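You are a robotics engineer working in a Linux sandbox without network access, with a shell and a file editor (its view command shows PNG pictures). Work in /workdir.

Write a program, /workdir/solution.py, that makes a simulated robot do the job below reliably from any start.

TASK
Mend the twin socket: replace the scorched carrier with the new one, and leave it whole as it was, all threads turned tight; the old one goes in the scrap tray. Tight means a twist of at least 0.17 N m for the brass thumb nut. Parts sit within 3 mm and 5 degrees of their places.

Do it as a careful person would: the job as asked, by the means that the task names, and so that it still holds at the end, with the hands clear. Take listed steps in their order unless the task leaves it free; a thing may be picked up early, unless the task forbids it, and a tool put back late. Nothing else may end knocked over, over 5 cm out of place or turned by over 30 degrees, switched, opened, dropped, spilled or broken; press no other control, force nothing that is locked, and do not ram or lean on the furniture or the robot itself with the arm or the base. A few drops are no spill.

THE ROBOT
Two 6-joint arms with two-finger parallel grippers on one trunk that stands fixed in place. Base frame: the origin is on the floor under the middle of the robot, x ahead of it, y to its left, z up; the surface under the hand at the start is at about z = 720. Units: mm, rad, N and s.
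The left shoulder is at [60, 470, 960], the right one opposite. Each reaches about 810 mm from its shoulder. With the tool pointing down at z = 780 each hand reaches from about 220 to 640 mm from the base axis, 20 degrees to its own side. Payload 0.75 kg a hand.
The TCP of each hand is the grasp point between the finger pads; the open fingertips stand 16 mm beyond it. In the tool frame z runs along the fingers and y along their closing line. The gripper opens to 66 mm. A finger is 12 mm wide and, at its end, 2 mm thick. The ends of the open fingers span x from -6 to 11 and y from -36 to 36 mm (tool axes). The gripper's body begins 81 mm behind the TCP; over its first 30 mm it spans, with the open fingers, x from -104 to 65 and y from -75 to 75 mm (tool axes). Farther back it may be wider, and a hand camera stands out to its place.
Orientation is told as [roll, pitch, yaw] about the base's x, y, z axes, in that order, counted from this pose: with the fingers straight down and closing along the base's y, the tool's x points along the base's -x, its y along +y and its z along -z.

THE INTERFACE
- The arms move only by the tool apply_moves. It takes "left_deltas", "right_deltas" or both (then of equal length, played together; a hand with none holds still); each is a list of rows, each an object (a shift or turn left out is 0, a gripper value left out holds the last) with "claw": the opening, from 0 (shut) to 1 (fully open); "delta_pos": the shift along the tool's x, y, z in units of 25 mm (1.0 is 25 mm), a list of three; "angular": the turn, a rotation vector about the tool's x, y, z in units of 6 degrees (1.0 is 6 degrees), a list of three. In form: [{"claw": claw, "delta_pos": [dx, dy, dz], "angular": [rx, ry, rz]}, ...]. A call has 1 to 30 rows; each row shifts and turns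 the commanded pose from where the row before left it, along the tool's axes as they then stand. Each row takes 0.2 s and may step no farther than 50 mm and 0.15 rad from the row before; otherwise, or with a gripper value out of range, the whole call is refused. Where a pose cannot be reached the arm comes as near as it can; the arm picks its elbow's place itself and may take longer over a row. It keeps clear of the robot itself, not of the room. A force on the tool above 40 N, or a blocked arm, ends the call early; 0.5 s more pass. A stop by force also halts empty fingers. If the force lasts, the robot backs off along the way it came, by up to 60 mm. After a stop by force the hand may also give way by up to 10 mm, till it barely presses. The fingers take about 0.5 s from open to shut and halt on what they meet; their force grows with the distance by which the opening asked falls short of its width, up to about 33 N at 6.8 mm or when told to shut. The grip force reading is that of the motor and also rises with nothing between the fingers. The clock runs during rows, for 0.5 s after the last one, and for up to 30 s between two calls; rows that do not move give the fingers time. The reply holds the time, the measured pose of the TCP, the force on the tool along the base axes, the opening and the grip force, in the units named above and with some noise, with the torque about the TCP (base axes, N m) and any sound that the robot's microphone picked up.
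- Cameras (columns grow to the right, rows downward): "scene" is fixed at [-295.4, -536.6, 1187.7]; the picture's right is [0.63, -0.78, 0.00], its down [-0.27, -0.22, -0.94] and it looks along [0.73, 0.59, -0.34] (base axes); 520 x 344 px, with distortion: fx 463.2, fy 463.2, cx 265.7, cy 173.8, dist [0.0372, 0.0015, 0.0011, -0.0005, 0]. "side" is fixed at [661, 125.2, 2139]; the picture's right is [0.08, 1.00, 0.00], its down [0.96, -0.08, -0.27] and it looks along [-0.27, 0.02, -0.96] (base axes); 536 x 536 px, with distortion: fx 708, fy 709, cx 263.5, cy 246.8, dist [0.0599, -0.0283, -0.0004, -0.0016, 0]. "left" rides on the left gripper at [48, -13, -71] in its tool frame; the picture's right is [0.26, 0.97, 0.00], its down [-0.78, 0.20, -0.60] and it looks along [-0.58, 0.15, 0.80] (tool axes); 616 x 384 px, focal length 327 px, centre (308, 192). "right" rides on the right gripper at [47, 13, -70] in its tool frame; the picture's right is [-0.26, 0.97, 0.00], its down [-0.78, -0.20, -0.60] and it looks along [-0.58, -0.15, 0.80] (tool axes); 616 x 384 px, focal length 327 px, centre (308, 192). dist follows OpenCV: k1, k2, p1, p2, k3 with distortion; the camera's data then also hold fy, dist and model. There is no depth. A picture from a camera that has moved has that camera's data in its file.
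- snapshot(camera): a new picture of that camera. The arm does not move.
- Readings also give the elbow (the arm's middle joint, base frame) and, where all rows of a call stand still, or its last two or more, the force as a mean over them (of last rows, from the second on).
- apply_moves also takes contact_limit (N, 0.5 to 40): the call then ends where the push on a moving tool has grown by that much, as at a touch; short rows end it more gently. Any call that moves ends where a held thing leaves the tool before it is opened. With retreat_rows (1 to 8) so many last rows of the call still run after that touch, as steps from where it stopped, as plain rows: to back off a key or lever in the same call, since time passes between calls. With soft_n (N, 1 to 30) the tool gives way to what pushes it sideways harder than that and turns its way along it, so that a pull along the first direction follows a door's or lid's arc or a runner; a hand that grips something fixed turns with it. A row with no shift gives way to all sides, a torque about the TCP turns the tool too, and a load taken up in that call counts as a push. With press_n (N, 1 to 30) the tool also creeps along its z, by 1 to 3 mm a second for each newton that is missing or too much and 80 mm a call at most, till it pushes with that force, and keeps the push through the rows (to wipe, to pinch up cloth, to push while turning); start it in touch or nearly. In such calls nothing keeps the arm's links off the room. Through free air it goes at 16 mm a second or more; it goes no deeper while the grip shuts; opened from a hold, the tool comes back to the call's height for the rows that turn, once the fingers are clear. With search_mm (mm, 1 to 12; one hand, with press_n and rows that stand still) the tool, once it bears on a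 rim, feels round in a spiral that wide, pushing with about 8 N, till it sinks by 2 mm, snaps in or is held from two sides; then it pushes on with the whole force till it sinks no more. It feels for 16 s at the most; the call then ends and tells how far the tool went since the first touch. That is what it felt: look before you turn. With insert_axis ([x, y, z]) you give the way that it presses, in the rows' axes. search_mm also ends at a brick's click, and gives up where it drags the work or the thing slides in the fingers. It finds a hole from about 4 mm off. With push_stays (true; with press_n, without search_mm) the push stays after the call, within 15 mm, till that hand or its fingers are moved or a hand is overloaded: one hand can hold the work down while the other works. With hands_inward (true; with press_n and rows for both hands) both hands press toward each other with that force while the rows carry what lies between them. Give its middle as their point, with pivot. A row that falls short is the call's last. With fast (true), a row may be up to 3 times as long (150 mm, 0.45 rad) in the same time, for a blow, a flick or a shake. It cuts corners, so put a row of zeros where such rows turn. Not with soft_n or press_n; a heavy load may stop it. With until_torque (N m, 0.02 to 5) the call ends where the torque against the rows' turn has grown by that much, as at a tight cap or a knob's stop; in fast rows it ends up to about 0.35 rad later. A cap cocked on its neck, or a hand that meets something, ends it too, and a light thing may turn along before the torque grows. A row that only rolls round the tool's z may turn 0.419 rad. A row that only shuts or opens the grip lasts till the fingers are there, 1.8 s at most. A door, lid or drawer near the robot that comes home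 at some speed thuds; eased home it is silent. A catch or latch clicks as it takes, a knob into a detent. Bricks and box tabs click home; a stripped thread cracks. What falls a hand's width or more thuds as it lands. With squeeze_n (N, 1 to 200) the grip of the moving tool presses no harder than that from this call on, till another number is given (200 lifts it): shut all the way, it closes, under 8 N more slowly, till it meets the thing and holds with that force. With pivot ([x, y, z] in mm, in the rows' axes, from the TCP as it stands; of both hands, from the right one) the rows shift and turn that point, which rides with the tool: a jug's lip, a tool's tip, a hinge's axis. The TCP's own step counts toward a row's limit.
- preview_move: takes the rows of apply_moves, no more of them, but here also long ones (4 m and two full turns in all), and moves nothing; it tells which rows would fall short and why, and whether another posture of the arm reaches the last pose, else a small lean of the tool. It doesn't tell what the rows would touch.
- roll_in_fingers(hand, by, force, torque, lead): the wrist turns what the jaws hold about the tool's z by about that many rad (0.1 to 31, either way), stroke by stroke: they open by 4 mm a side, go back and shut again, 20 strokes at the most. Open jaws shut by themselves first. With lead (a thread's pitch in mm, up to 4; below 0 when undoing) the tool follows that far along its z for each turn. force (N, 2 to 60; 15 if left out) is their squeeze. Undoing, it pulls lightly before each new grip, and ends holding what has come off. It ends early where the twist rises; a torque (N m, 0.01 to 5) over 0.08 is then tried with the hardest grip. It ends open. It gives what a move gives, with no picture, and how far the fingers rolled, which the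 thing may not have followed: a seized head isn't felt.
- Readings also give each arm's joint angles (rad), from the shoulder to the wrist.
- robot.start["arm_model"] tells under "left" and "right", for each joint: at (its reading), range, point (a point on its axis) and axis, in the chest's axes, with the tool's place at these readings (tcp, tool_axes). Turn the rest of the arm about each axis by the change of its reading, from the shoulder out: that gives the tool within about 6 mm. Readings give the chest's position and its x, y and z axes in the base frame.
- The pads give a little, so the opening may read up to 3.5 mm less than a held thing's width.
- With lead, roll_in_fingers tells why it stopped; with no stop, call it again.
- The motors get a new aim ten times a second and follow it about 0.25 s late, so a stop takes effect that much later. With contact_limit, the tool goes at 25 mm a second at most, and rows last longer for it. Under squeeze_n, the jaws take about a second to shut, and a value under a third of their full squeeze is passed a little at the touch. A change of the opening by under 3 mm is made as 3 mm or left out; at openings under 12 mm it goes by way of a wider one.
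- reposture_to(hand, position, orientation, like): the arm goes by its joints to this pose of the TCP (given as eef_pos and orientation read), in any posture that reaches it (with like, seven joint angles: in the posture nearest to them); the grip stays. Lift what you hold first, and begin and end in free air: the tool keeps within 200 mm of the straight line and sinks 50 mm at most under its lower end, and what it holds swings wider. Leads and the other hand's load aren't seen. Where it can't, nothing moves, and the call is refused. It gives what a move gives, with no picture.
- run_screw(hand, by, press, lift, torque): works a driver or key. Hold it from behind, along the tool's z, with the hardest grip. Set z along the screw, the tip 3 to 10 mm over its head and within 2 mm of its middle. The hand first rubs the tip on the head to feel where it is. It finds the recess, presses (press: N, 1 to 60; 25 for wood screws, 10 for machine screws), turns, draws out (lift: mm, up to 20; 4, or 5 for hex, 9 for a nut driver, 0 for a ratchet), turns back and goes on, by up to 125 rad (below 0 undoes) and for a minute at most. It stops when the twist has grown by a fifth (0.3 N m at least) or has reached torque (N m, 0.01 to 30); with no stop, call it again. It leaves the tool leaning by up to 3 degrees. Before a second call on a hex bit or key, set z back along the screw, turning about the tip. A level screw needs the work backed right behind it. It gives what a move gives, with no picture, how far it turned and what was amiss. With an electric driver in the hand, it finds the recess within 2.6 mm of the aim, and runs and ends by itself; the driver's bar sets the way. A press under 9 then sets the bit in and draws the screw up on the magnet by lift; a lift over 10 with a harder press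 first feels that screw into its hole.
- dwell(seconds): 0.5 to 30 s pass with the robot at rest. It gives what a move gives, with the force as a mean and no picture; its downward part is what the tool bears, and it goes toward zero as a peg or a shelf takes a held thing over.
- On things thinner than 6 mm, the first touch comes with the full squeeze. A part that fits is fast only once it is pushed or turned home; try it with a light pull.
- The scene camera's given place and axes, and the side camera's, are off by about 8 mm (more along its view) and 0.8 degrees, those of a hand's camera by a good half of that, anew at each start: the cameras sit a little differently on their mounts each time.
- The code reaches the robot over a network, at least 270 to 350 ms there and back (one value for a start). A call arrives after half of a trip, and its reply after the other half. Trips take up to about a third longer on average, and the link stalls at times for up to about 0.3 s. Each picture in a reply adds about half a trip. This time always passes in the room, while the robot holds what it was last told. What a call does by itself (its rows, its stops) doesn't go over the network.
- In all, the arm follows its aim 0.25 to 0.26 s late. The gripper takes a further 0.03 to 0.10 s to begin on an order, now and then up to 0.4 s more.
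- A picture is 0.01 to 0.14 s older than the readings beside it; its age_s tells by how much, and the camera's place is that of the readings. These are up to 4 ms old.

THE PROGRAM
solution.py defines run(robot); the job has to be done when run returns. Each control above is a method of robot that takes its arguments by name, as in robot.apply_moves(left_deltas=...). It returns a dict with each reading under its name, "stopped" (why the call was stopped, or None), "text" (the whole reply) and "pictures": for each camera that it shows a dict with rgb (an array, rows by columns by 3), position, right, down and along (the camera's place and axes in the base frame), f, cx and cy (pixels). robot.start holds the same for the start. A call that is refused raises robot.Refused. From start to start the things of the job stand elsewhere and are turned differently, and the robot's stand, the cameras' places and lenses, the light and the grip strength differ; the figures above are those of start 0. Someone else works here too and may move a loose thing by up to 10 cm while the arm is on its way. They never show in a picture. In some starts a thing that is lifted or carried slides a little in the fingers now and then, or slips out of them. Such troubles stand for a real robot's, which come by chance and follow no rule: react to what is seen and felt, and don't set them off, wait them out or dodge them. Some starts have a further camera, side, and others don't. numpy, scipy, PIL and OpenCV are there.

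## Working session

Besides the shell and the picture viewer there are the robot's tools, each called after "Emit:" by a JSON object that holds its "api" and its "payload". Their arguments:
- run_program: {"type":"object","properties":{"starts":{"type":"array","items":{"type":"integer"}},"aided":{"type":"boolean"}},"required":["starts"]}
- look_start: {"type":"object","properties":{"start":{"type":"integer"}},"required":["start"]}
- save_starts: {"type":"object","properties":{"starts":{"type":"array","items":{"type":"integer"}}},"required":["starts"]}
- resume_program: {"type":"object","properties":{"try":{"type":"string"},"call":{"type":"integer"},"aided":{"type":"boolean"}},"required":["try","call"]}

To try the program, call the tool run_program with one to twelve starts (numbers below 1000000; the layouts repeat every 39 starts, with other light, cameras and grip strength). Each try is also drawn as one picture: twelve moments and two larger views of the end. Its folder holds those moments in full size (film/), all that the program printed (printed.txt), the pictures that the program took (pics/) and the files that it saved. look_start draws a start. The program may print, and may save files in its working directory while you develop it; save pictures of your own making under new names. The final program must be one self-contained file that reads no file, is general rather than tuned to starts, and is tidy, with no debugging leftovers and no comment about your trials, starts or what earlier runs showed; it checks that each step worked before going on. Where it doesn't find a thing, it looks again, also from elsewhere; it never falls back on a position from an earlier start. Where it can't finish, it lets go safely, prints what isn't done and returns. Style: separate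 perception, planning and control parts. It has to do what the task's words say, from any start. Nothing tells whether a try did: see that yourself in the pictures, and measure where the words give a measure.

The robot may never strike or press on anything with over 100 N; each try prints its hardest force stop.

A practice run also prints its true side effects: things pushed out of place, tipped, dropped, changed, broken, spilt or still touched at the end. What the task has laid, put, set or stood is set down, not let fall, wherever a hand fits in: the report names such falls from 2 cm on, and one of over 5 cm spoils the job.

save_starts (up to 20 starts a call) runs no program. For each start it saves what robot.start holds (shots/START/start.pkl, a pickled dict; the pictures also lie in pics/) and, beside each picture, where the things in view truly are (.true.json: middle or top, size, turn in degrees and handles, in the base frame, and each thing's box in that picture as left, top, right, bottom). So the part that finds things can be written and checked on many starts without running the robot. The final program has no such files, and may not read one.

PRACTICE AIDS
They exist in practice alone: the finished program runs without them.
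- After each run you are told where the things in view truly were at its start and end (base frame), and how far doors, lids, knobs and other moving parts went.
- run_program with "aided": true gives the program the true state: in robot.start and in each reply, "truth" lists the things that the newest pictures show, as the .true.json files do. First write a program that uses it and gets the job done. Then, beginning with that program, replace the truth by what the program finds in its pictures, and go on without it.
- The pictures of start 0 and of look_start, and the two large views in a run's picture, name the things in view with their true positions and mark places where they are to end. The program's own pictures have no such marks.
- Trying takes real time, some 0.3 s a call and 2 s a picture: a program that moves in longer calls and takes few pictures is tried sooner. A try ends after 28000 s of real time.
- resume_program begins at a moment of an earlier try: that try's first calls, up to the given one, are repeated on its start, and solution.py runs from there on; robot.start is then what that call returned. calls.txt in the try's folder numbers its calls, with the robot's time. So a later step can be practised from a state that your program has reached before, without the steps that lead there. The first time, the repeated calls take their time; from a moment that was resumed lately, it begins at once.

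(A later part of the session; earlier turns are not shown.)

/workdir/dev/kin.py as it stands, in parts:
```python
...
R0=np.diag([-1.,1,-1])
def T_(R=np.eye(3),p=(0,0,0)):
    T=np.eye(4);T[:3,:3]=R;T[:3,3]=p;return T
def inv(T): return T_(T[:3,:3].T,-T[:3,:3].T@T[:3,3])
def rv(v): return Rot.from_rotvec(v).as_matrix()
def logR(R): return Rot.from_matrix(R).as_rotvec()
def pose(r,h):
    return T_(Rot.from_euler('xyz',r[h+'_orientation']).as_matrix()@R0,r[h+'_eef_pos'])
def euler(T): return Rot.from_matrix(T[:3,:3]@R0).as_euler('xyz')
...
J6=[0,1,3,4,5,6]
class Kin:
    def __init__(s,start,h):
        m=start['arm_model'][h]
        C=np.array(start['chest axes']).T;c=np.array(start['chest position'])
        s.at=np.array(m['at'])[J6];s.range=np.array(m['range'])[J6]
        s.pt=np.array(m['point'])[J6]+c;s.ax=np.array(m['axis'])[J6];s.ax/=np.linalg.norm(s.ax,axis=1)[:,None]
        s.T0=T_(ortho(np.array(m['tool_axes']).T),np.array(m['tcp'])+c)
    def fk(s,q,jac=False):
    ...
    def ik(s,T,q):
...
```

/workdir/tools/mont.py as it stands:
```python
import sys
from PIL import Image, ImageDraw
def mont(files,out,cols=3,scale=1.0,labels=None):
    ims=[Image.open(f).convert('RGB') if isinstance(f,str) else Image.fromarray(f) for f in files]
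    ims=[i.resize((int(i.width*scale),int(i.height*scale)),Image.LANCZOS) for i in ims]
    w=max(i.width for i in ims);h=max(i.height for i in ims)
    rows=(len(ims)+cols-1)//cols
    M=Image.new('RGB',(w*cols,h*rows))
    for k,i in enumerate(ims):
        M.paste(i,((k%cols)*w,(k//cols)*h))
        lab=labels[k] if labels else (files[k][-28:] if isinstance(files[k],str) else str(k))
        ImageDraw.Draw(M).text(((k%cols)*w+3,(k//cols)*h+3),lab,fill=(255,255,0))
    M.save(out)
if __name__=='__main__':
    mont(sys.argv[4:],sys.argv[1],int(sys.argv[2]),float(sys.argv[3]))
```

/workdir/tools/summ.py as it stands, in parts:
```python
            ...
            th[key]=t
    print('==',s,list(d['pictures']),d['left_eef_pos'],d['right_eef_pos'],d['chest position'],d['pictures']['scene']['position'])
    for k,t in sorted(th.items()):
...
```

```bash
cd /workdir; d=$(ls -d runs/* | tail -1); head -25 $d/printed.txt; tail -1 $d/printed.txt; python3 -c "
import pickle,numpy as np,matplotlib
" ; python3 - <<E
import pickle,numpy as np
np.set_printoptions(precision=1,suppress=True,linewidth=200)
L=pickle.load(open('$d/log.pkl','rb'))
q0=L[0][2]
for j in range(6):
    S=[l for l in L if l[0]=='j%d'%j]
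    print(j,'cmd',np.array([(l[2]-q0)[j]*1e3 for l in S]));print('  q  ',np.array([(l[3]-q0)[j]*1e3 for l in S]));print('  qm ',np.array([(l[4]-q0)[j]*1e3 for l in S]));print('  tau',np.array([l[5][j]*10 for l in S]))
for l in L:
    if l[0]=='dwell':print((l[3]-q0)*1e3,(l[4]-q0)*1e3,l[5]*10)
E
```

```text
time_s: 1.5
left_eef_pos: [347.4, 170.7, 884.3]
left_orientation: [0.028, 0.026, 0.0]
left_ft_force: [9.5, -11.2, -1.1]
left_moment: [0.15, 0.18, 0.06]
left_gripper_width: 65.9
left_gripper_force: 0.1
left_joint angles: [0.806, 0.34, 0.0, 1.71, 0.0, 1.127, 0.805]
left_elbow: [168.1, 357.0, 1223.1]
right_eef_pos: [354.6, -222.6, 1058.4]
right_orientation: [-0.007, 0.007, 0.0]
right_ft_force: [-2.2, -0.8, -1.5]
right_moment: [0.14, -0.13, -0.04]
right_gripper_width: 65.9
right_gripper_force: 0.0
right_joint angles: [0.698, 0.093, 0.0, 1.463, 0.0, 1.597, 0.698]
right_elbow: [126.1, -414.0, 1252.9]
chest position: [-0.0, 0.1, 960.0]
chest axes: [[1.0, 0.0, 0.0], [0.0, 1.0, 0.0], [0.0, 0.0, 1.0]]
rep      1.5 cmd [0. 0. 0. 0. 0. 0.] q [ 3.7 36.8 -1.3 -0.6 -0.5  3.6] tau [  3.1  -4.2 -44.4   2.1 -27.    0.6] dp [ -2.6   0.7 -15.7]
dwell   32.4 cmd [ 0.  0. -0. -0.  0.  0.] q [-1.3 26.8  4.7  2.4  1.5 -0.4] tau [ 1.4  8.8 -4.1  0.5 -7.1  0.1] dp [ -2.2   2.3 -12.1]
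dwell   63.3 cmd [ 0.  0. -0. -0.  0.  0.] q [-1.3 21.8  4.7  2.4  1.5 -0.4] tau [ 5.5  1.1 -5.5  2.1 -4.5 -0.1] dp [-2.1  2.4 -9.7]
j0      64.6 cmd [ 5. -0.  0. -0. -0. -0.] q [ 2.7 21.8  4.7  2.4  1.5 -0.4] tau [ 1.5  3.5  3.8  0.1  2.6 -0.3] dp [-1.3  2.6 -9.8]
j0      65.9 cmd [10. -0.  0. -0. -0. -0.] q [10.7 21.8  4.7 -2.6 -0.5  3.6] tau [ -1.7  -6.4 -24.5   0.2 -11.8  -0. ] dp [-1.8  1.6 -9.8]
j0      67.2 cmd [15. -0.  0.  0. -0.  0.] q [10.7 21.8  4.7 -0.6 -1.5 -2.4] tau [  0.2  -7.6 -21.7  -0.8  -9.3   0. ] dp [-0.4  2.8 -9.9]
real 178.21878242492676
0 cmd [  5.  10.  15.  20.  25.  20.  15.  10.   5.   0.  -5. -10. -15. -20. -25.  -0.]
  q   [  2.7  10.7  10.7  16.7  21.7  21.7  16.7  10.7   5.7  -1.3  -3.3 -10.3 -15.3 -20.3 -22.3  -4.3]
  qm  [  1.9  11.3  11.9  16.1  21.6  20.9  16.7  10.5   5.1  -0.4  -2.6  -9.9 -13.8 -20.8 -21.9  -3.6]
  tau [ 1.5 -1.7  0.2 -4.9 -0.9  0.2  5.4 -2.2  3.3 -0.7 -0.9  1.9  3.4  3.4 -3.  -1.5]
1 cmd [  5.  10.  15.  20.  25.  20.  15.  10.   5.  -0.  -5. -10. -15. -20. -25.  -0.]
  q   [14.8 14.8 15.8 17.8 26.8 26.8 26.8 26.8 26.8 26.8 26.8 24.8 24.8 17.8 10.8  8.8]
  qm  [14.6 14.6 14.8 17.8 26.8 26.7 28.  27.6 27.5 27.6 26.7 26.  24.4 19.2 10.  10.1]
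  tau [ -1.6   4.3  -7.5 -11.1  -3.3   4.4   0.8  -0.   11.5   1.2  12.7   8.6  20.1  17.2   2.6  -5.3]
2 cmd [  8.  16.  24.  32.  40.  32.  24.  16.   8.   0.  -8. -16. -24. -32. -40.   0.]
  q   [  9.7  19.7  26.7  30.7  44.7  44.7  40.7  35.7  23.7   9.7   0.7  -4.3 -13.3 -22.3 -27.3  -4.3]
  qm  [ 10.6  20.3  27.9  29.3  44.   44.6  42.2  35.5  21.8   9.9   1.   -5.  -15.7 -22.2 -29.4  -3.3]
  tau [ -3.2 -17.6 -13.1  -5.8 -24.8  38.8  34.6  29.4  31.1  18.   41.1  30.    8.4  29.1  41.1 -23.7]
3 cmd [  20.   40.   60.   80.  100.   80.   60.   40.   20.    0.  -20.  -40.  -60.  -80. -100.    0.]
  q   [ 16.4  36.4  55.4  74.4  97.4  81.4  65.4  39.4  23.4   2.4 -16.6 -33.6 -59.6 -75.6 -99.6  -3.6]
  qm  [  18.4   35.8   54.8   73.7   96.7   80.9   65.1   38.3   24.     3.5  -16.3  -32.9  -60.5  -75.5 -100.1   -3.6]
  tau [-1.1 -0.8 -0.9 -0.8 -0.6  1.6  0.9 -1.5  0.1  0.5  2.9 -0.8 -0.8  2.5  1.6 -0.2]
4 cmd [ 15.  30.  45.  60.  75.  60.  45.  30.  15.  -0. -15. -30. -45. -60. -75.  -0.]
  q   [  6.5  24.5  31.5  54.5  69.5  61.5  54.5  33.5  17.5   6.5 -12.5 -31.5 -43.5 -54.5 -73.5 -10.5]
  qm  [  7.3  24.7  32.9  53.8  67.5  60.   53.7  32.7  17.4   8.1 -10.9 -32.9 -44.  -54.3 -71.5  -9.7]
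  tau [ -8.   -2.9 -14.7  -7.1   4.1   4.4  14.4   3.7   3.4  11.7   5.   -8.3   0.3  13.8  -0.9 -11.3]
5 cmd [  20.   40.   60.   80.  100.   80.   60.   40.   20.    0.  -20.  -40.  -60.  -80. -100.   -0.]
  q   [ 15.6  29.6  53.6  72.6  92.6  78.6  62.6  36.6  20.6  -2.4 -19.4 -44.4 -57.4 -80.4 -96.4  -2.4]
  qm  [ 15.6  28.4  55.3  75.   93.8  78.3  62.   34.4  20.5  -2.9 -18.6 -45.3 -58.1 -81.5 -96.8  -1.6]
  tau [-0.2 -0.9 -0.5 -0.4 -0.6  0.   0.2 -0.5 -0.2 -0.3  0.   0.2 -0.1 -0.5  0.4 -0.5]
[-1.3 26.8  4.7  2.4  1.5 -0.4] [-1.  26.6  4.   2.2  0.5 -0.2] [ 1.4  8.8 -4.1  0.5 -7.1  0.1]
[-1.3 21.8  4.7  2.4  1.5 -0.4] [-2.  20.5  4.5  3.6  1.9 -1.7] [ 5.5  1.1 -5.5  2.1 -4.5 -0.1]
[-3.3 14.8  9.7  1.4 -3.5 -2.4] [-2.6 14.  10.8  1.2 -4.3 -1.2] [ 0.5  4.2 -7.4 -0.1 -7.3 -0.1]
[-3.3 10.8  7.7  2.4 -0.5 -0.4] [-3.3 10.2  8.1  1.9  0.1 -0.2] [ 1.6  1.3 -0.   0.5 -0.7  0.1]
[-4.3 15.8  0.7  2.4 -1.5 -0.4] [-3.3 15.9  1.1  1.1 -0.7  1.1] [ 2.1 -1.1  5.7  1.6  4.   0.4]
[-1.3 14.8  9.7 -2.6 -1.5 -2.4] [-1.2 14.1  9.8 -2.8 -1.3 -2.1] [ 2.2 -0.8 -3.1  0.3 -1.6 -0.2]
[-4.3 12.8 11.7  2.4 -6.5 -7.4] [-3.9 12.6 12.6  2.6 -7.5 -5.1] [ 1.7  0.6 -2.6  0.1 -2.7 -0.3]
[ 0.7 14.8  9.7  1.4 -1.5 -0.4] [ 0.1 15.   8.5  0.4 -0.9 -0.2] [-3.1  2.9  3.4 -2.   1.1 -0.1]Traceback (most recent call last):
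  File "<string>", line 2, in <module>
    import pickle,numpy as np,matplotlib
ModuleNotFoundError: No module named 'matplotlib'
```

```bash
cd /workdir; cat > dev/arm0.py <<'E'
from kin import *
import pickle
np.set_printoptions(precision=1,suppress=True,linewidth=200)
def down(p,yaw): return T_(rv([0,0,yaw])@R0,p)
class Arm:
    def __init__(s,robot,h,shots=None):
        s.robot=robot;s.h=h;s.r=robot.start;s.K=None
        if 'arm_model' in s.r: s.K=Kin(s.r,h)
        s.cmd=pose(s.r,h);s.shots=[] if shots is None else shots
    @property
    def T(s): return pose(s.r,s.h)
    @property
    def q(s): return np.array(s.r[s.h+'_joint angles'])[J6]
    def sync(s,T):
        s.r=s.robot.reposture_to(hand=s.h,position=list(T[:3,3]),orientation=list(euler(T)),like=s.r[s.h+'_joint angles']);s.cmd=T
    def rows(s,Ts,claw=None,**k):
        rows=[];last=s.cmd
        for N in Ts:
            d=inv(last)@N;last=N
            rows.append({'delta_pos':list(d[:3,3]/25),'angular':list(logR(d[:3,:3])/np.radians(6))})
        if claw is not None: rows[0]['claw']=claw/66
        for i in range(0,len(rows),30):
            s.r=s.robot.apply_moves(**{s.h+'_deltas':rows[i:i+30]},**k)
            if s.r['stopped']: print('STOP',s.r['stopped']);break
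        s.cmd=last
    def line(s,T,step=20,w=1,**k):
        D=inv(s.cmd)@T;a=logR(D[:3,:3])
        n=int(max(1,np.ceil(np.linalg.norm(D[:3,3])/step),np.ceil(np.linalg.norm(a)/.12)))
        s.rows([s.cmd@T_(rv(a*i/n),D[:3,3]*i/n) for i in range(1,n+1)]+[T]*w,**k)
    def goto(s,T,it=3,**k):
        s.line(T,**k)
        for i in range(it):
            qg=s.K.ik(T,s.q);qm=s.K.ik(s.T,s.q);qc=s.K.ik(s.cmd,s.q)
            s.line(s.K.fk(qc+(qg-qm)),w=2)
        return s.T[:3,3]-T[:3,3]
    def grip(s,w,**k):
        s.r=s.robot.apply_moves(**{s.h+'_deltas':[{'claw':w/66}]},**k)
    def snap(s,tag,cam=None):
        p=s.robot.snapshot(camera=cam or s.h)
        pic=p['pictures'][cam or s.h]
        s.shots.append(dict(tag=tag,pic=pic,r={k:v for k,v in s.r.items() if k!='pictures'},truth=p.get('truth'),cmd=s.cmd,h=s.h))
        pickle.dump(s.shots,open('shots.pkl','wb'))
        return pic
E
cat > solution.py <<'E'
import sys; sys.path.insert(0,'/workdir/dev')
from arm0 import *
def run(robot):
    A=Arm(robot,'left')
    th={t['name']:t for t in robot.start['truth'] if 'centre' in t}
    b=th['socket block'];c=np.array(b['centre']);a=np.radians(b['yaw']);u=np.array([np.cos(a),np.sin(a),0]);v=np.array([-u[1],u[0],0]);z=np.array([0,0,1.])
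    c[2]=0
    A.sync(down(c+z*900,0))
    for w in (66,45,25,8,0,66):
        A.grip(w);A.snap('w%d'%w)
    for tag,p,yaw in [('a',c+z*850,a+np.pi/2),('b',c+z*860,a),('c',c+z*815,a),('n1',c-u*60+z*830,a),('n2',c+u*60+z*830,a),('n2b',c+u*60+z*830,a+np.pi/2),('n1b',c-u*60+z*830,a+np.pi/2),('d',c+z*830,a+np.pi)]:
        print(tag,A.goto(down(p,yaw)));A.snap(tag)
    n=th['new carrier'];p=np.array(n['centre']);p[2]=0;a=np.radians(n['yaw'])
    A.goto(down(p+z*860,0),it=0);A.snap('nc0')
    for tag,p,yaw in [('nc1',p+z*800,a),('nc2',p+z*775,a)]:
        print(tag,A.goto(down(p,yaw)));A.snap(tag)
E
```

```text
(no output)
```

Emit:
{"api": "run_program", "payload": {"starts": [7], "aided": true}}

```text
start 7: the program ran to its end; ended at 90 s after 65 calls; force stops 0; side effects: none; picture: runs/006_start7/film.png
truly, at the start (base frame, mm): socket block middle [381.0, 194.0, 757.0], turned -73.0 degrees; new carrier middle [344.0, 386.0, 734.0], turned -21.0 degrees; socket cover middle [381.0, 194.0, 760.0], turned -73.0 degrees; contact bar middle [390.0, 197.0, 758.0], turned -73.0 degrees; brass thumb nut middle [364.0, 252.0, 786.0], turned -73.0 degrees; brass thumb nut middle [398.0, 137.0, 786.0], turned -73.0 degrees; scrap tray top [413.0, -138.0, 724.0], turned -72.0 degrees; spares board middle [392.0, 383.0, 723.0], turned -92.0 degrees; clothes peg middle [410.0, 30.0, 725.0], turned -85.0 degrees; scrap tray middle [413.0, -138.0, 734.0], turned -72.0 degrees; leaflet middle [626.0, 345.0, 853.0], turned -93.0 degrees; tape drawer middle [403.0, 331.0, 606.0], slid to 0.0 (shut 0.0, open 260.0); cream plug of the power strip middle [685.0, -35.0, 743.0], turned -139.0 degrees; tool drawer middle [403.0, -206.0, 606.0], slid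 to 0.0 (shut 0.0, open 260.0)
truly, at the end (base frame, mm): socket block middle [381.0, 194.0, 757.0], turned -73.0 degrees; new carrier middle [344.0, 386.0, 734.0], turned -21.0 degrees; socket cover middle [381.0, 194.0, 760.0], turned -73.0 degrees; brass thumb nut middle [364.0, 252.0, 786.0], turned -73.0 degrees; brass thumb nut middle [398.0, 137.0, 786.0], turned -73.0 degrees; scrap tray top [413.0, -138.0, 724.0], turned -72.0 degrees; spares board middle [392.0, 383.0, 723.0], turned -92.0 degrees; tape drawer middle [403.0, 331.0, 606.0], slid to 0.0 (shut 0.0, open 260.0); clothes peg middle [410.0, 30.0, 725.0], turned -85.0 degrees; leaflet middle [626.0, 345.0, 853.0], turned -93.0 degrees; scrap tray middle [413.0, -138.0, 734.0], turned -72.0 degrees; cream plug of the power strip middle [685.0, -35.0, 743.0], turned -139.0 degrees; tool drawer middle [403.0, -206.0, 606.0], slid to 0.0 (shut 0.0, open 260.0)
truly, parts that move: tape drawer slides from 0 (shut) to 260 (open) mm: 0 at the start, 0 to 0 on the way, 0 at the end; tool drawer slides from 0 (shut) to 260 (open) mm: 0 at the start, 0 to 0 on the way, 0 at the end
a [-1.5  0.9 -2. ]
b [ 0.8 -1.   1.7]
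c [-1.2  1.3 -2.8]
n1 [-0.8 -0.1  0. ]
n2 [-0.  -1.7 -2.3]
n2b [-1.8  2.  -4.9]
n1b [0.1 0.4 0.7]
d [ 0.2 -0.6 -2. ]
nc1 [-2.2  0.3 -2.8]
nc2 [-1.5 -0.3 -1.7]
```

```bash
cd /workdir; cat > tools/show.py <<'E'
import sys,pickle,glob
sys.path.insert(0,'/workdir/tools')
from mont import mont
d=sys.argv[1]
if not d.startswith('runs'): d=sorted(glob.glob('/workdir/runs/%s*'%d))[-1]
S=pickle.load(open(d+'/shots.pkl','rb'))
idx=eval(sys.argv[2]) if len(sys.argv)>2 else range(len(S))
cols=int(sys.argv[3]) if len(sys.argv)>3 else 3
sc=float(sys.argv[4]) if len(sys.argv)>4 else 1
idx=[i for i in idx if i<len(S)]
mont([S[i]['pic']['rgb'] for i in idx],'/tmp/m.png',cols,sc,['%d %s'%(i,S[i]['tag']) for i in idx])
E
python3 tools/show.py 0 "[0,2,4]+list(range(6,18))"
```

```text
(no output)
```

View /tmp/m.png

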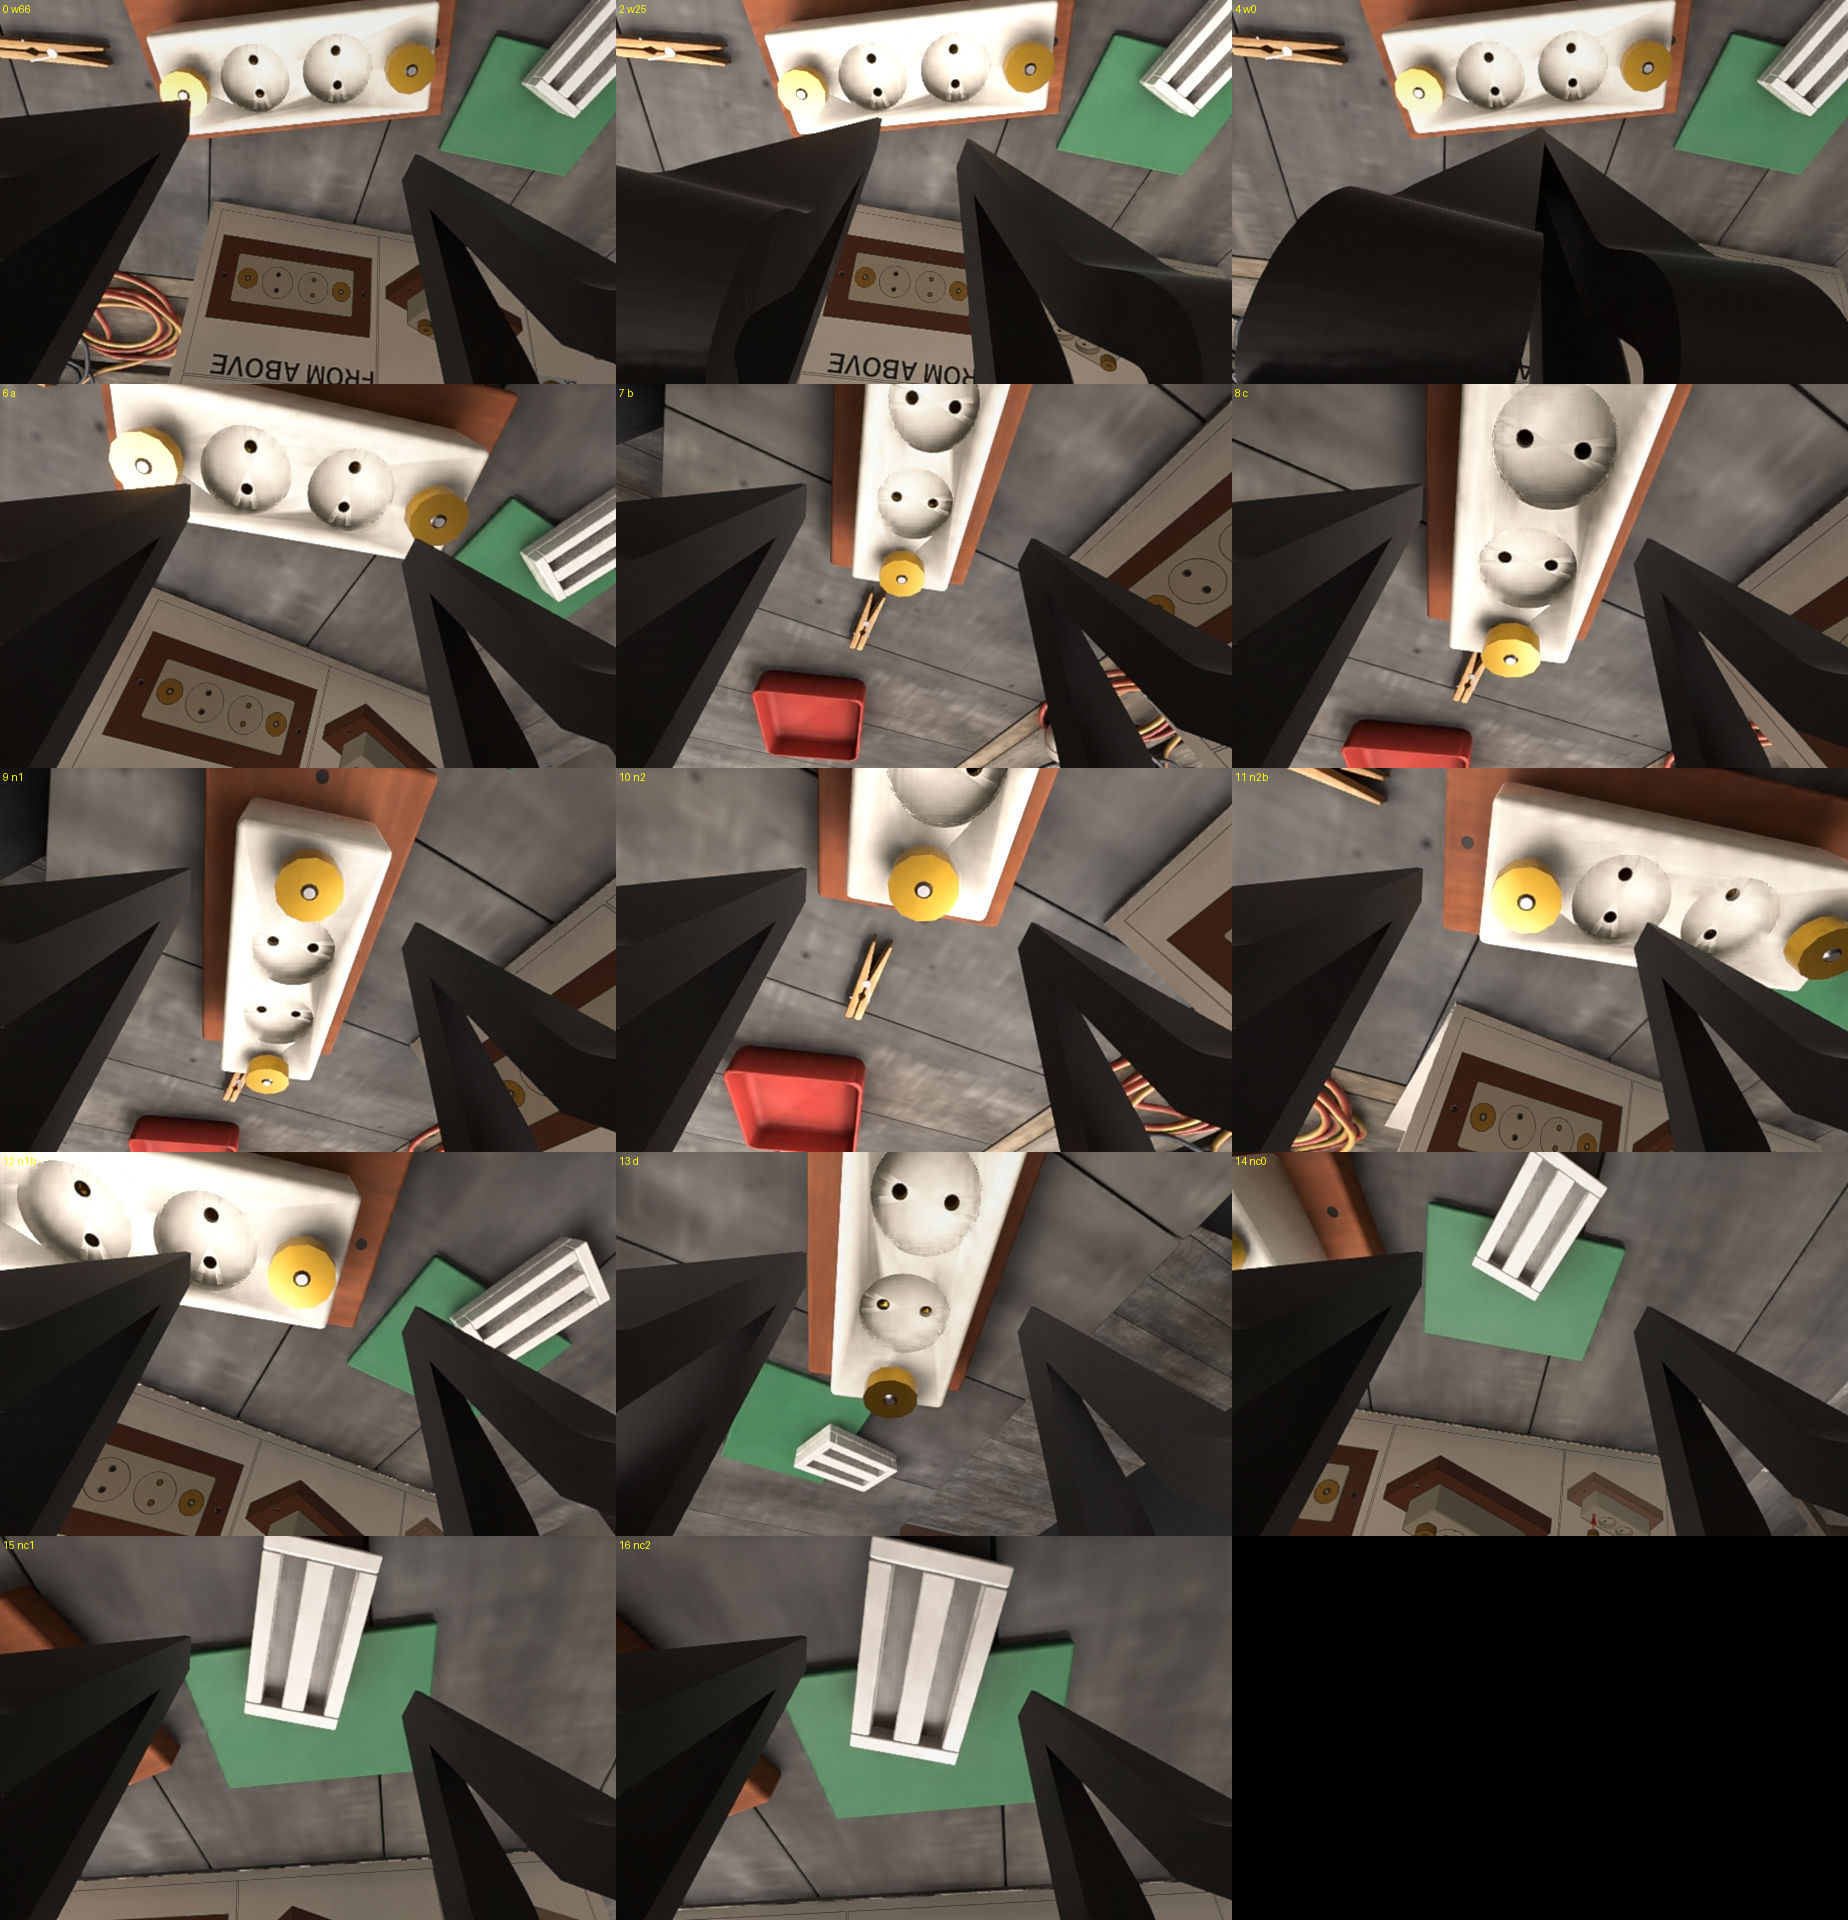

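```bash
cd /workdir; python3 - <<'E'
import pickle,sys
sys.path.insert(0,'tools')
from mont import mont
S=pickle.load(open('runs/006_start7/shots.pkl','rb'))
g=lambda i,x,y:S[i]['pic']['rgb'][y:y+260,x:x+290]
mont([g(9,160,0),g(11,200,0),g(16,160,0),g(12,326,50)],'/tmp/m.png',2,3)
E
```

```text
(no output)
```

View /tmp/m.png

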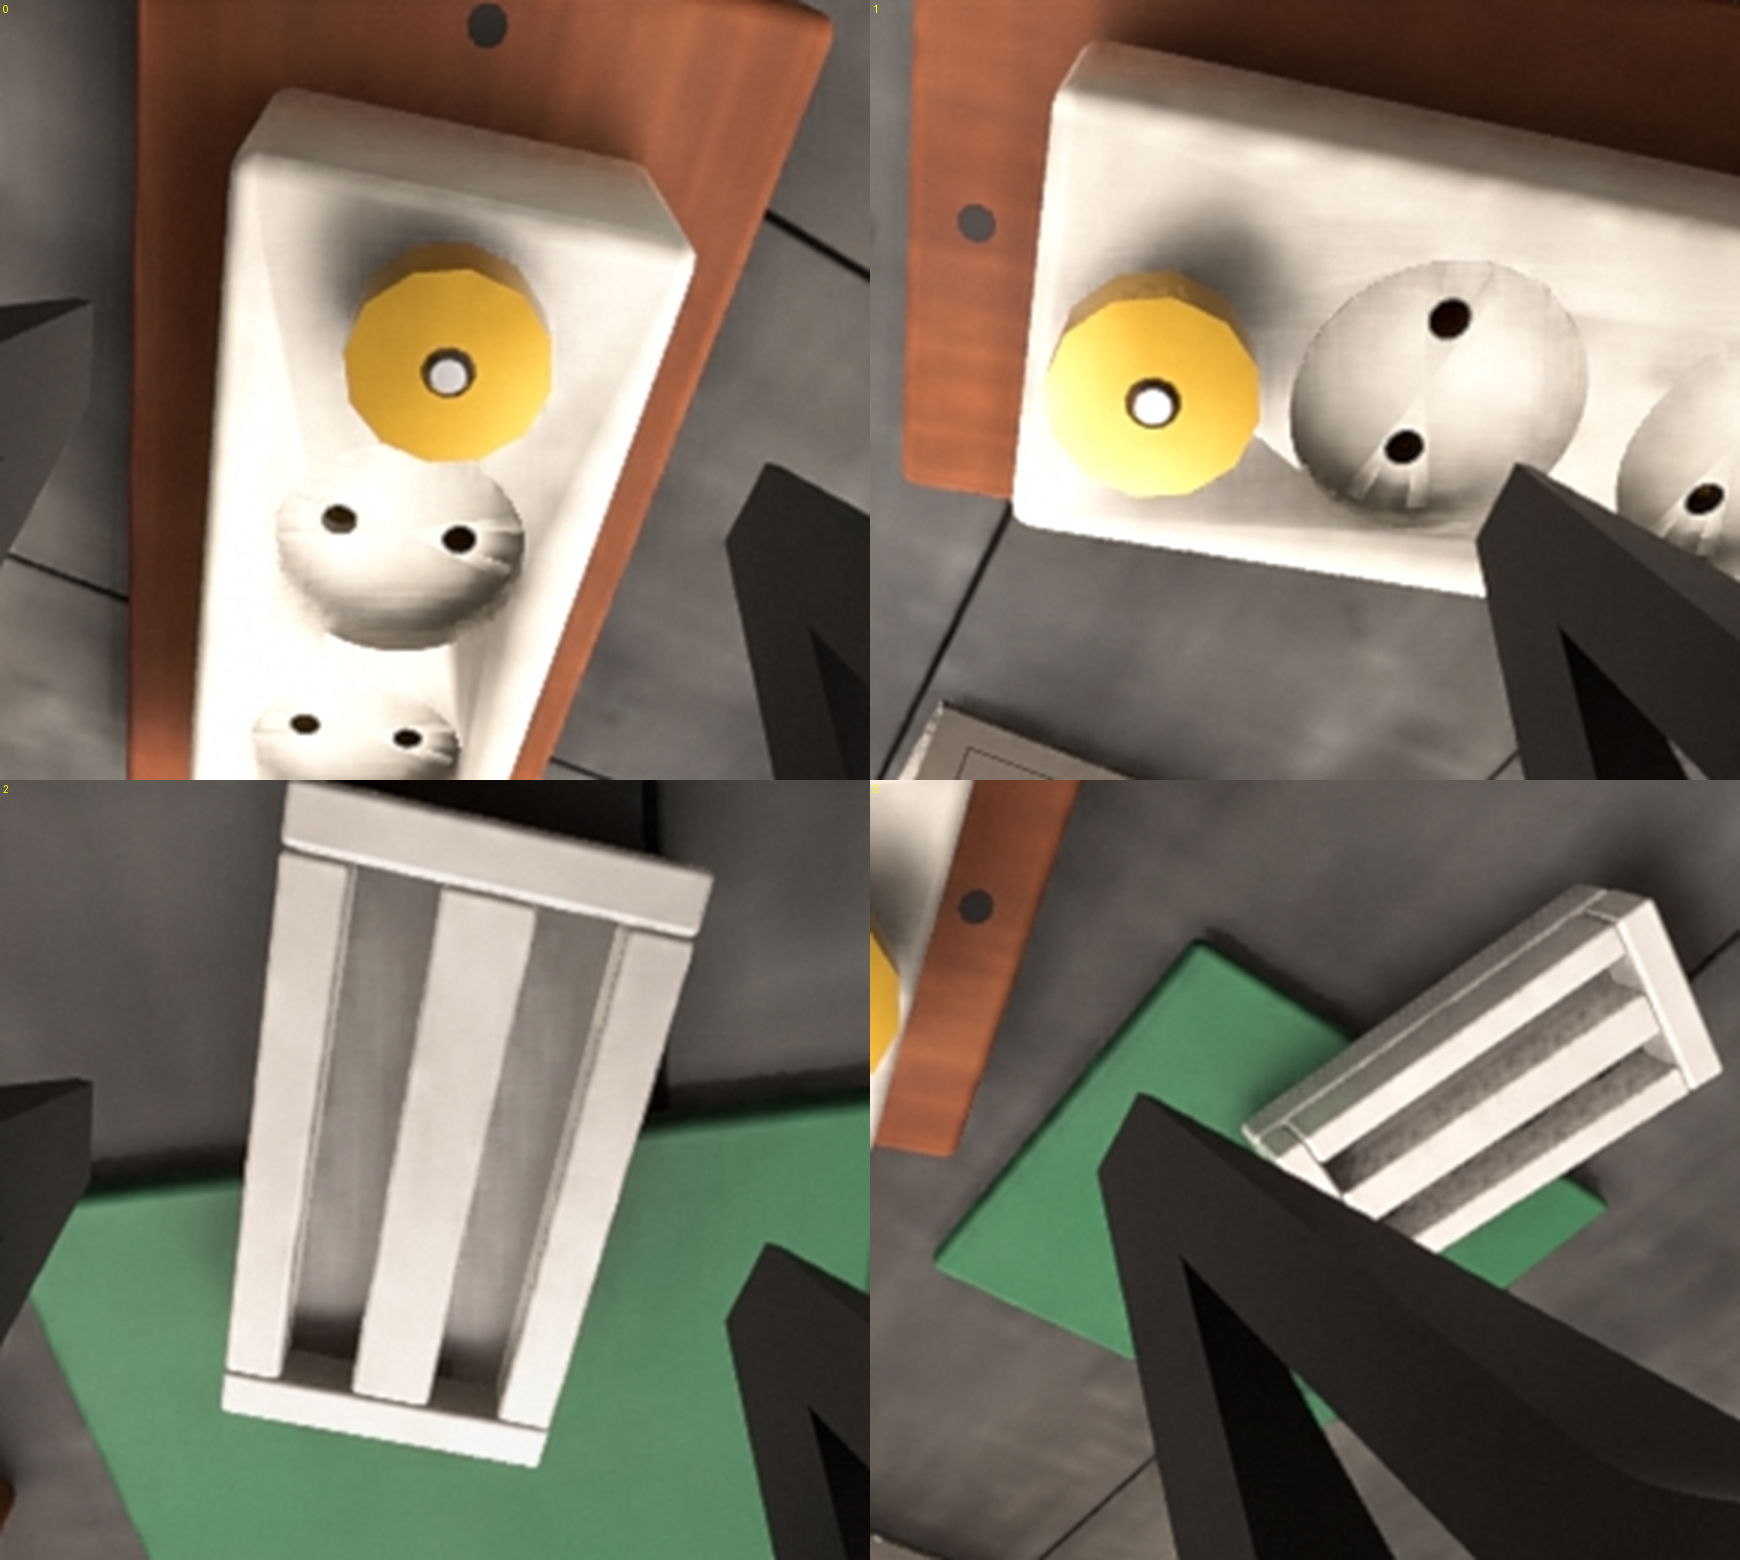

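```bash
cd /workdir; python3 - <<'E'
import pickle,sys,numpy as np,cv2
sys.path.insert(0,'tools')
from mont import mont
S=pickle.load(open('runs/006_start7/shots.pkl','rb'))
def g(i):
    im=(255*(S[i]['pic']['rgb']/255.)**.5).astype(np.uint8)
    im=cv2.resize(im,None,fx=1.5,fy=1.5)
    for x in range(0,616,50): cv2.line(im,(int(x*1.5),0),(int(x*1.5),576),(0,255,255),1) if x%100==0 else None
    for y in range(0,384,100): cv2.line(im,(0,int(y*1.5)),(924,int(y*1.5)),(0,255,255),1)
    return im
mont([g(0),g(1),g(2),g(3)],'/tmp/m.png',2,1)
print([s['r']['left_gripper_width'] for s in S[:6]])
E
```

```text
[66.1, 44.9, 24.9, 8.1, 0.0, 66.1]
```

View /tmp/m.png

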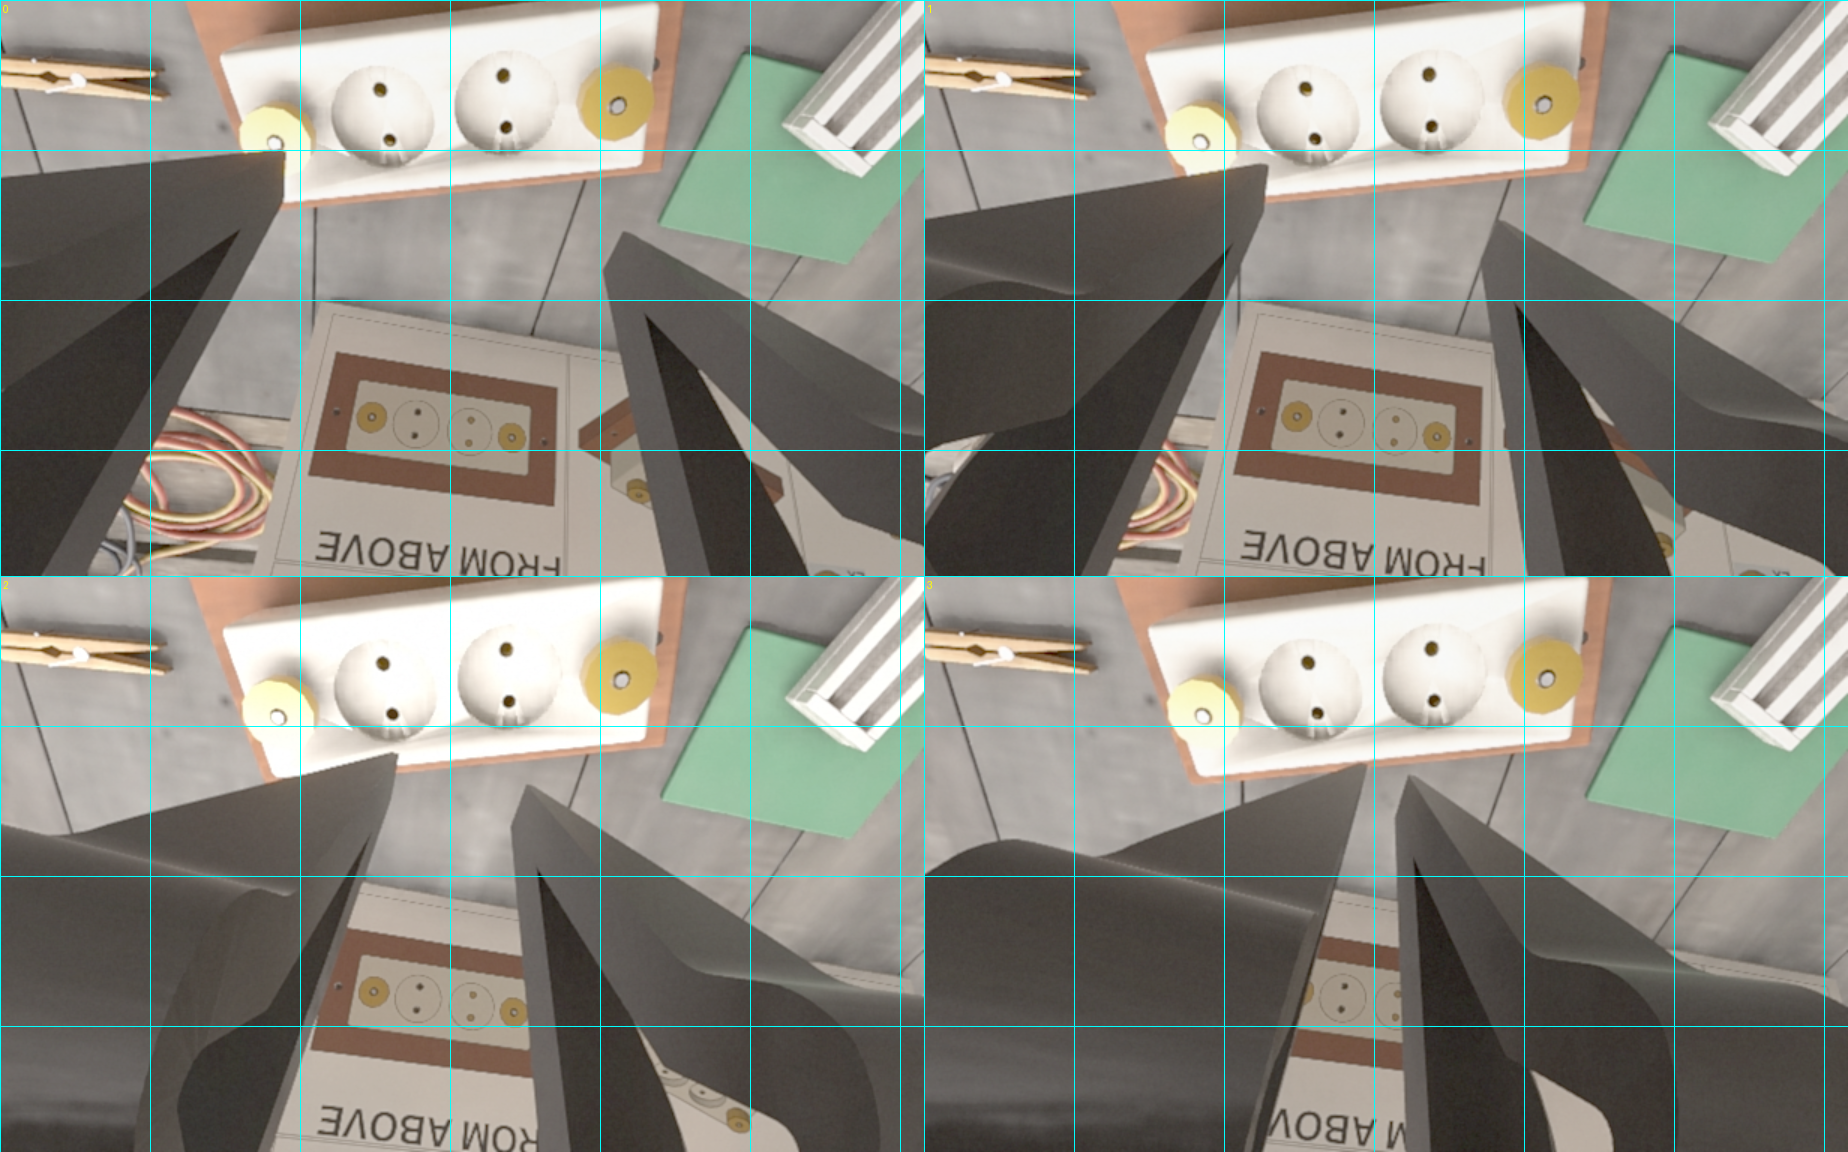

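```bash
cd /workdir; python3 - <<'E'
import pickle,sys
sys.path.insert(0,'dev')
from kin import *
np.set_printoptions(precision=2,suppress=True,linewidth=200)
for s in range(8):
    d=pickle.load(open(f'shots/{s}/start.pkl','rb'))
    o=[]
    for h in ('left','right'):
        p=d['pictures'][h];C=T_(np.array([p['right'],p['down'],p['along']]).T,p['position'])
        X=inv(pose(d,h))@C
        o+=[X[:3,3],X[:3,2],X[:3,0],p['f'],p['rgb'].shape[:2]]
    print(s,*o)
S=pickle.load(open('runs/006_start7/shots.pkl','rb'))
for s in S[5:12]:
    p=s['pic'];C=T_(np.array([p['right'],p['down'],p['along']]).T,p['position'])
    X=inv(pose(s['r'],'left'))@C;print(X[:3,3],X[:3,2]*100,p['age_s'])
E
```

```text
0 [ 48.3  -12.89 -71.2 ] [-0.58  0.15  0.8 ] [0.26 0.97 0.  ] 327.2 (384, 616) [ 47.91  13.72 -69.06] [-0.58 -0.15  0.8 ] [-0.25  0.97  0.  ] 327.2 (384, 616)
1 [ 48.02 -12.65 -71.  ] [-0.58  0.15  0.8 ] [ 0.26  0.97 -0.  ] 327.2 (384, 616) [ 48.36  13.27 -69.23] [-0.58 -0.15  0.8 ] [-0.26  0.97 -0.  ] 327.2 (384, 616)
2 [ 46.88 -12.21 -70.28] [-0.58  0.15  0.8 ] [ 0.26  0.97 -0.  ] 327.2 (384, 616) [ 47.59  13.61 -70.11] [-0.58 -0.15  0.8 ] [-0.26  0.97 -0.  ] 327.2 (384, 616)
3 [ 48.01 -12.9  -71.12] [-0.58  0.15  0.8 ] [0.26 0.97 0.  ] 327.2 (384, 616) [ 48.57  12.06 -70.11] [-0.58 -0.15  0.8 ] [-0.26  0.97  0.  ] 327.2 (384, 616)
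4 [ 47.76 -12.79 -71.21] [-0.58  0.15  0.8 ] [0.26 0.97 0.  ] 327.2 (384, 616) [ 48.94  11.91 -70.1 ] [-0.58 -0.15  0.8 ] [-0.26  0.97 -0.  ] 327.2 (384, 616)
5 [ 48.07 -12.7  -71.15] [-0.58  0.15  0.8 ] [0.25 0.97 0.  ] 327.2 (384, 616) [ 49.54  12.31 -69.55] [-0.58 -0.15  0.8 ] [-0.26  0.97 -0.  ] 327.2 (384, 616)
6 [ 47.67 -12.74 -71.23] [-0.58  0.15  0.8 ] [0.26 0.97 0.  ] 327.2 (384, 616) [ 46.5   12.01 -70.02] [-0.58 -0.15  0.8 ] [-0.26  0.97 -0.  ] 327.2 (384, 616)
7 [ 48.25 -12.69 -70.86] [-0.58  0.15  0.8 ] [ 0.26  0.97 -0.  ] 327.2 (384, 616) [ 48.54  11.95 -70.36] [-0.58 -0.15  0.8 ] [-0.26  0.97 -0.  ] 327.2 (384, 616)
[ 48.35 -12.56 -71.41] [-57.64  15.37  80.26] 0.027
[ 48.2  -12.74 -71.1 ] [-57.69  15.46  80.21] 0.029
[ 48.05 -12.91 -71.19] [-57.5   15.4   80.36] 0.048
[ 48.05 -12.76 -71.14] [-57.57  15.38  80.31] 0.02
[ 48.14 -12.43 -71.03] [-57.6   15.39  80.29] 0.019
[ 48.04 -12.79 -71.13] [-57.51  15.31  80.36] 0.031
[ 48.04 -12.62 -71.3 ] [-57.77  15.51  80.14] 0.043
```

```bash
cd /workdir; cat > /tmp/f0.py <<'E'
import pickle,sys
sys.path.insert(0,'dev')
from kin import *
from scipy.optimize import least_squares
import cv2
np.set_printoptions(precision=2,suppress=True,linewidth=200)
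S=pickle.load(open('runs/006_start7/shots.pkl','rb'))
p=S[0]['pic'];X=inv(pose(S[0]['r'],'left'))@T_(np.array([p['right'],p['down'],p['along']]).T,p['position'])
def pr(P,X):
    c=(np.array(P)-X[:3,3])@X[:3,:3];return c[:2]/c[2]*327.2+[308,192]
obs=[(66,-1,'B1',(190,101)),(66,-1,'B2',(189,135)),(66,1,'B1',(416,155)),(66,1,'B2',(402,180)),(8.1,-1,'B1',(294,126)),(8.1,1,'B1',(323,133)),(8.1,1,'B2',(314,162)),(44.9,-1,'B1',(229,110)),(44.9,-1,'B2',(226,143)),(44.9,1,'B1',(385,147)),(44.9,1,'B2',(371,172)),(24.9,-1,'B1',(265,118)),(24.9,1,'B1',(351,139)),(24.9,1,'B2',(341,167))]
lines=[(66,-1,'A',(0,119)),(66,-1,'C',(47,384)),(66,1,'A',(616,264)),(66,1,'C',(451,384)),(8.1,-1,'A',(125,187)),(8.1,1,'A',(520,263)),(8.1,1,'C',(323,384)),(44.9,-1,'A',(0,146)),(44.9,-1,'C',(124,384)),(44.9,1,'A',(596,270)),(44.9,1,'C',(402,384)),(24.9,-1,'A',(50,172)),(24.9,1,'C',(360,384)),(24.9,-1,'C',(181,384))]
def res(v):
    Xc=X@T_(rv(v[3:6]/100),[0,0,0]);Xc[:3,3]+=v[:3]
    B1=np.array([v[6],v[7],16]);B2=np.array([v[8],v[9],v[14]]);A=np.array([v[10],v[11],-20]);C=np.array([v[12],v[13],-20]);A0=B1+[0,2,0]
    f=lambda P,w,s:pr([P[0],s*(P[1]+w/2),P[2]],Xc)
    r=[]
    for w,s,k,uv in obs: r+=list(f(B1 if k=='B1' else B2,w,s)-uv)
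    for w,s,k,uv in lines:
        a,b=(f(A0,w,s),f(A,w,s)) if k=='A' else (f(B2,w,s),f(C,w,s))
        t=(b-a)/np.linalg.norm(b-a);d=uv-a;r.append(t[0]*d[1]-t[1]*d[0])
    return np.r_[r,v[:3]/3,v[3:6]/.5,(v[6]+v[8])]
o=least_squares(res,np.r_[np.zeros(6),6,0,-6,0,15,15,-6,0,16]);print(o.x,o.fun)
E
python3 /tmp/f0.py
```

```text
[ -2.99   1.46   1.76  -0.19   0.13   0.68   5.01   0.33  -4.84   0.06  13.08  16.37 -15.14   3.05  15.8 ] [-0.26  0.2   0.02 -1.16  0.03 -0.42 -0.3   0.75  0.27 -0.14  0.94 -0.14  0.03 -0.59  0.06  0.47  0.05 -0.99 -1.53 -0.1  -0.35  1.9   0.01  0.96  0.56  0.37 -0.72  0.2  -1.69  3.52  1.5  -1.35 -0.72
 -3.2  -1.4  -0.01 -3.08  0.14  3.56  0.02  1.17  0.67 -1.    0.49  0.59 -0.38  0.27  1.36  0.17]
```

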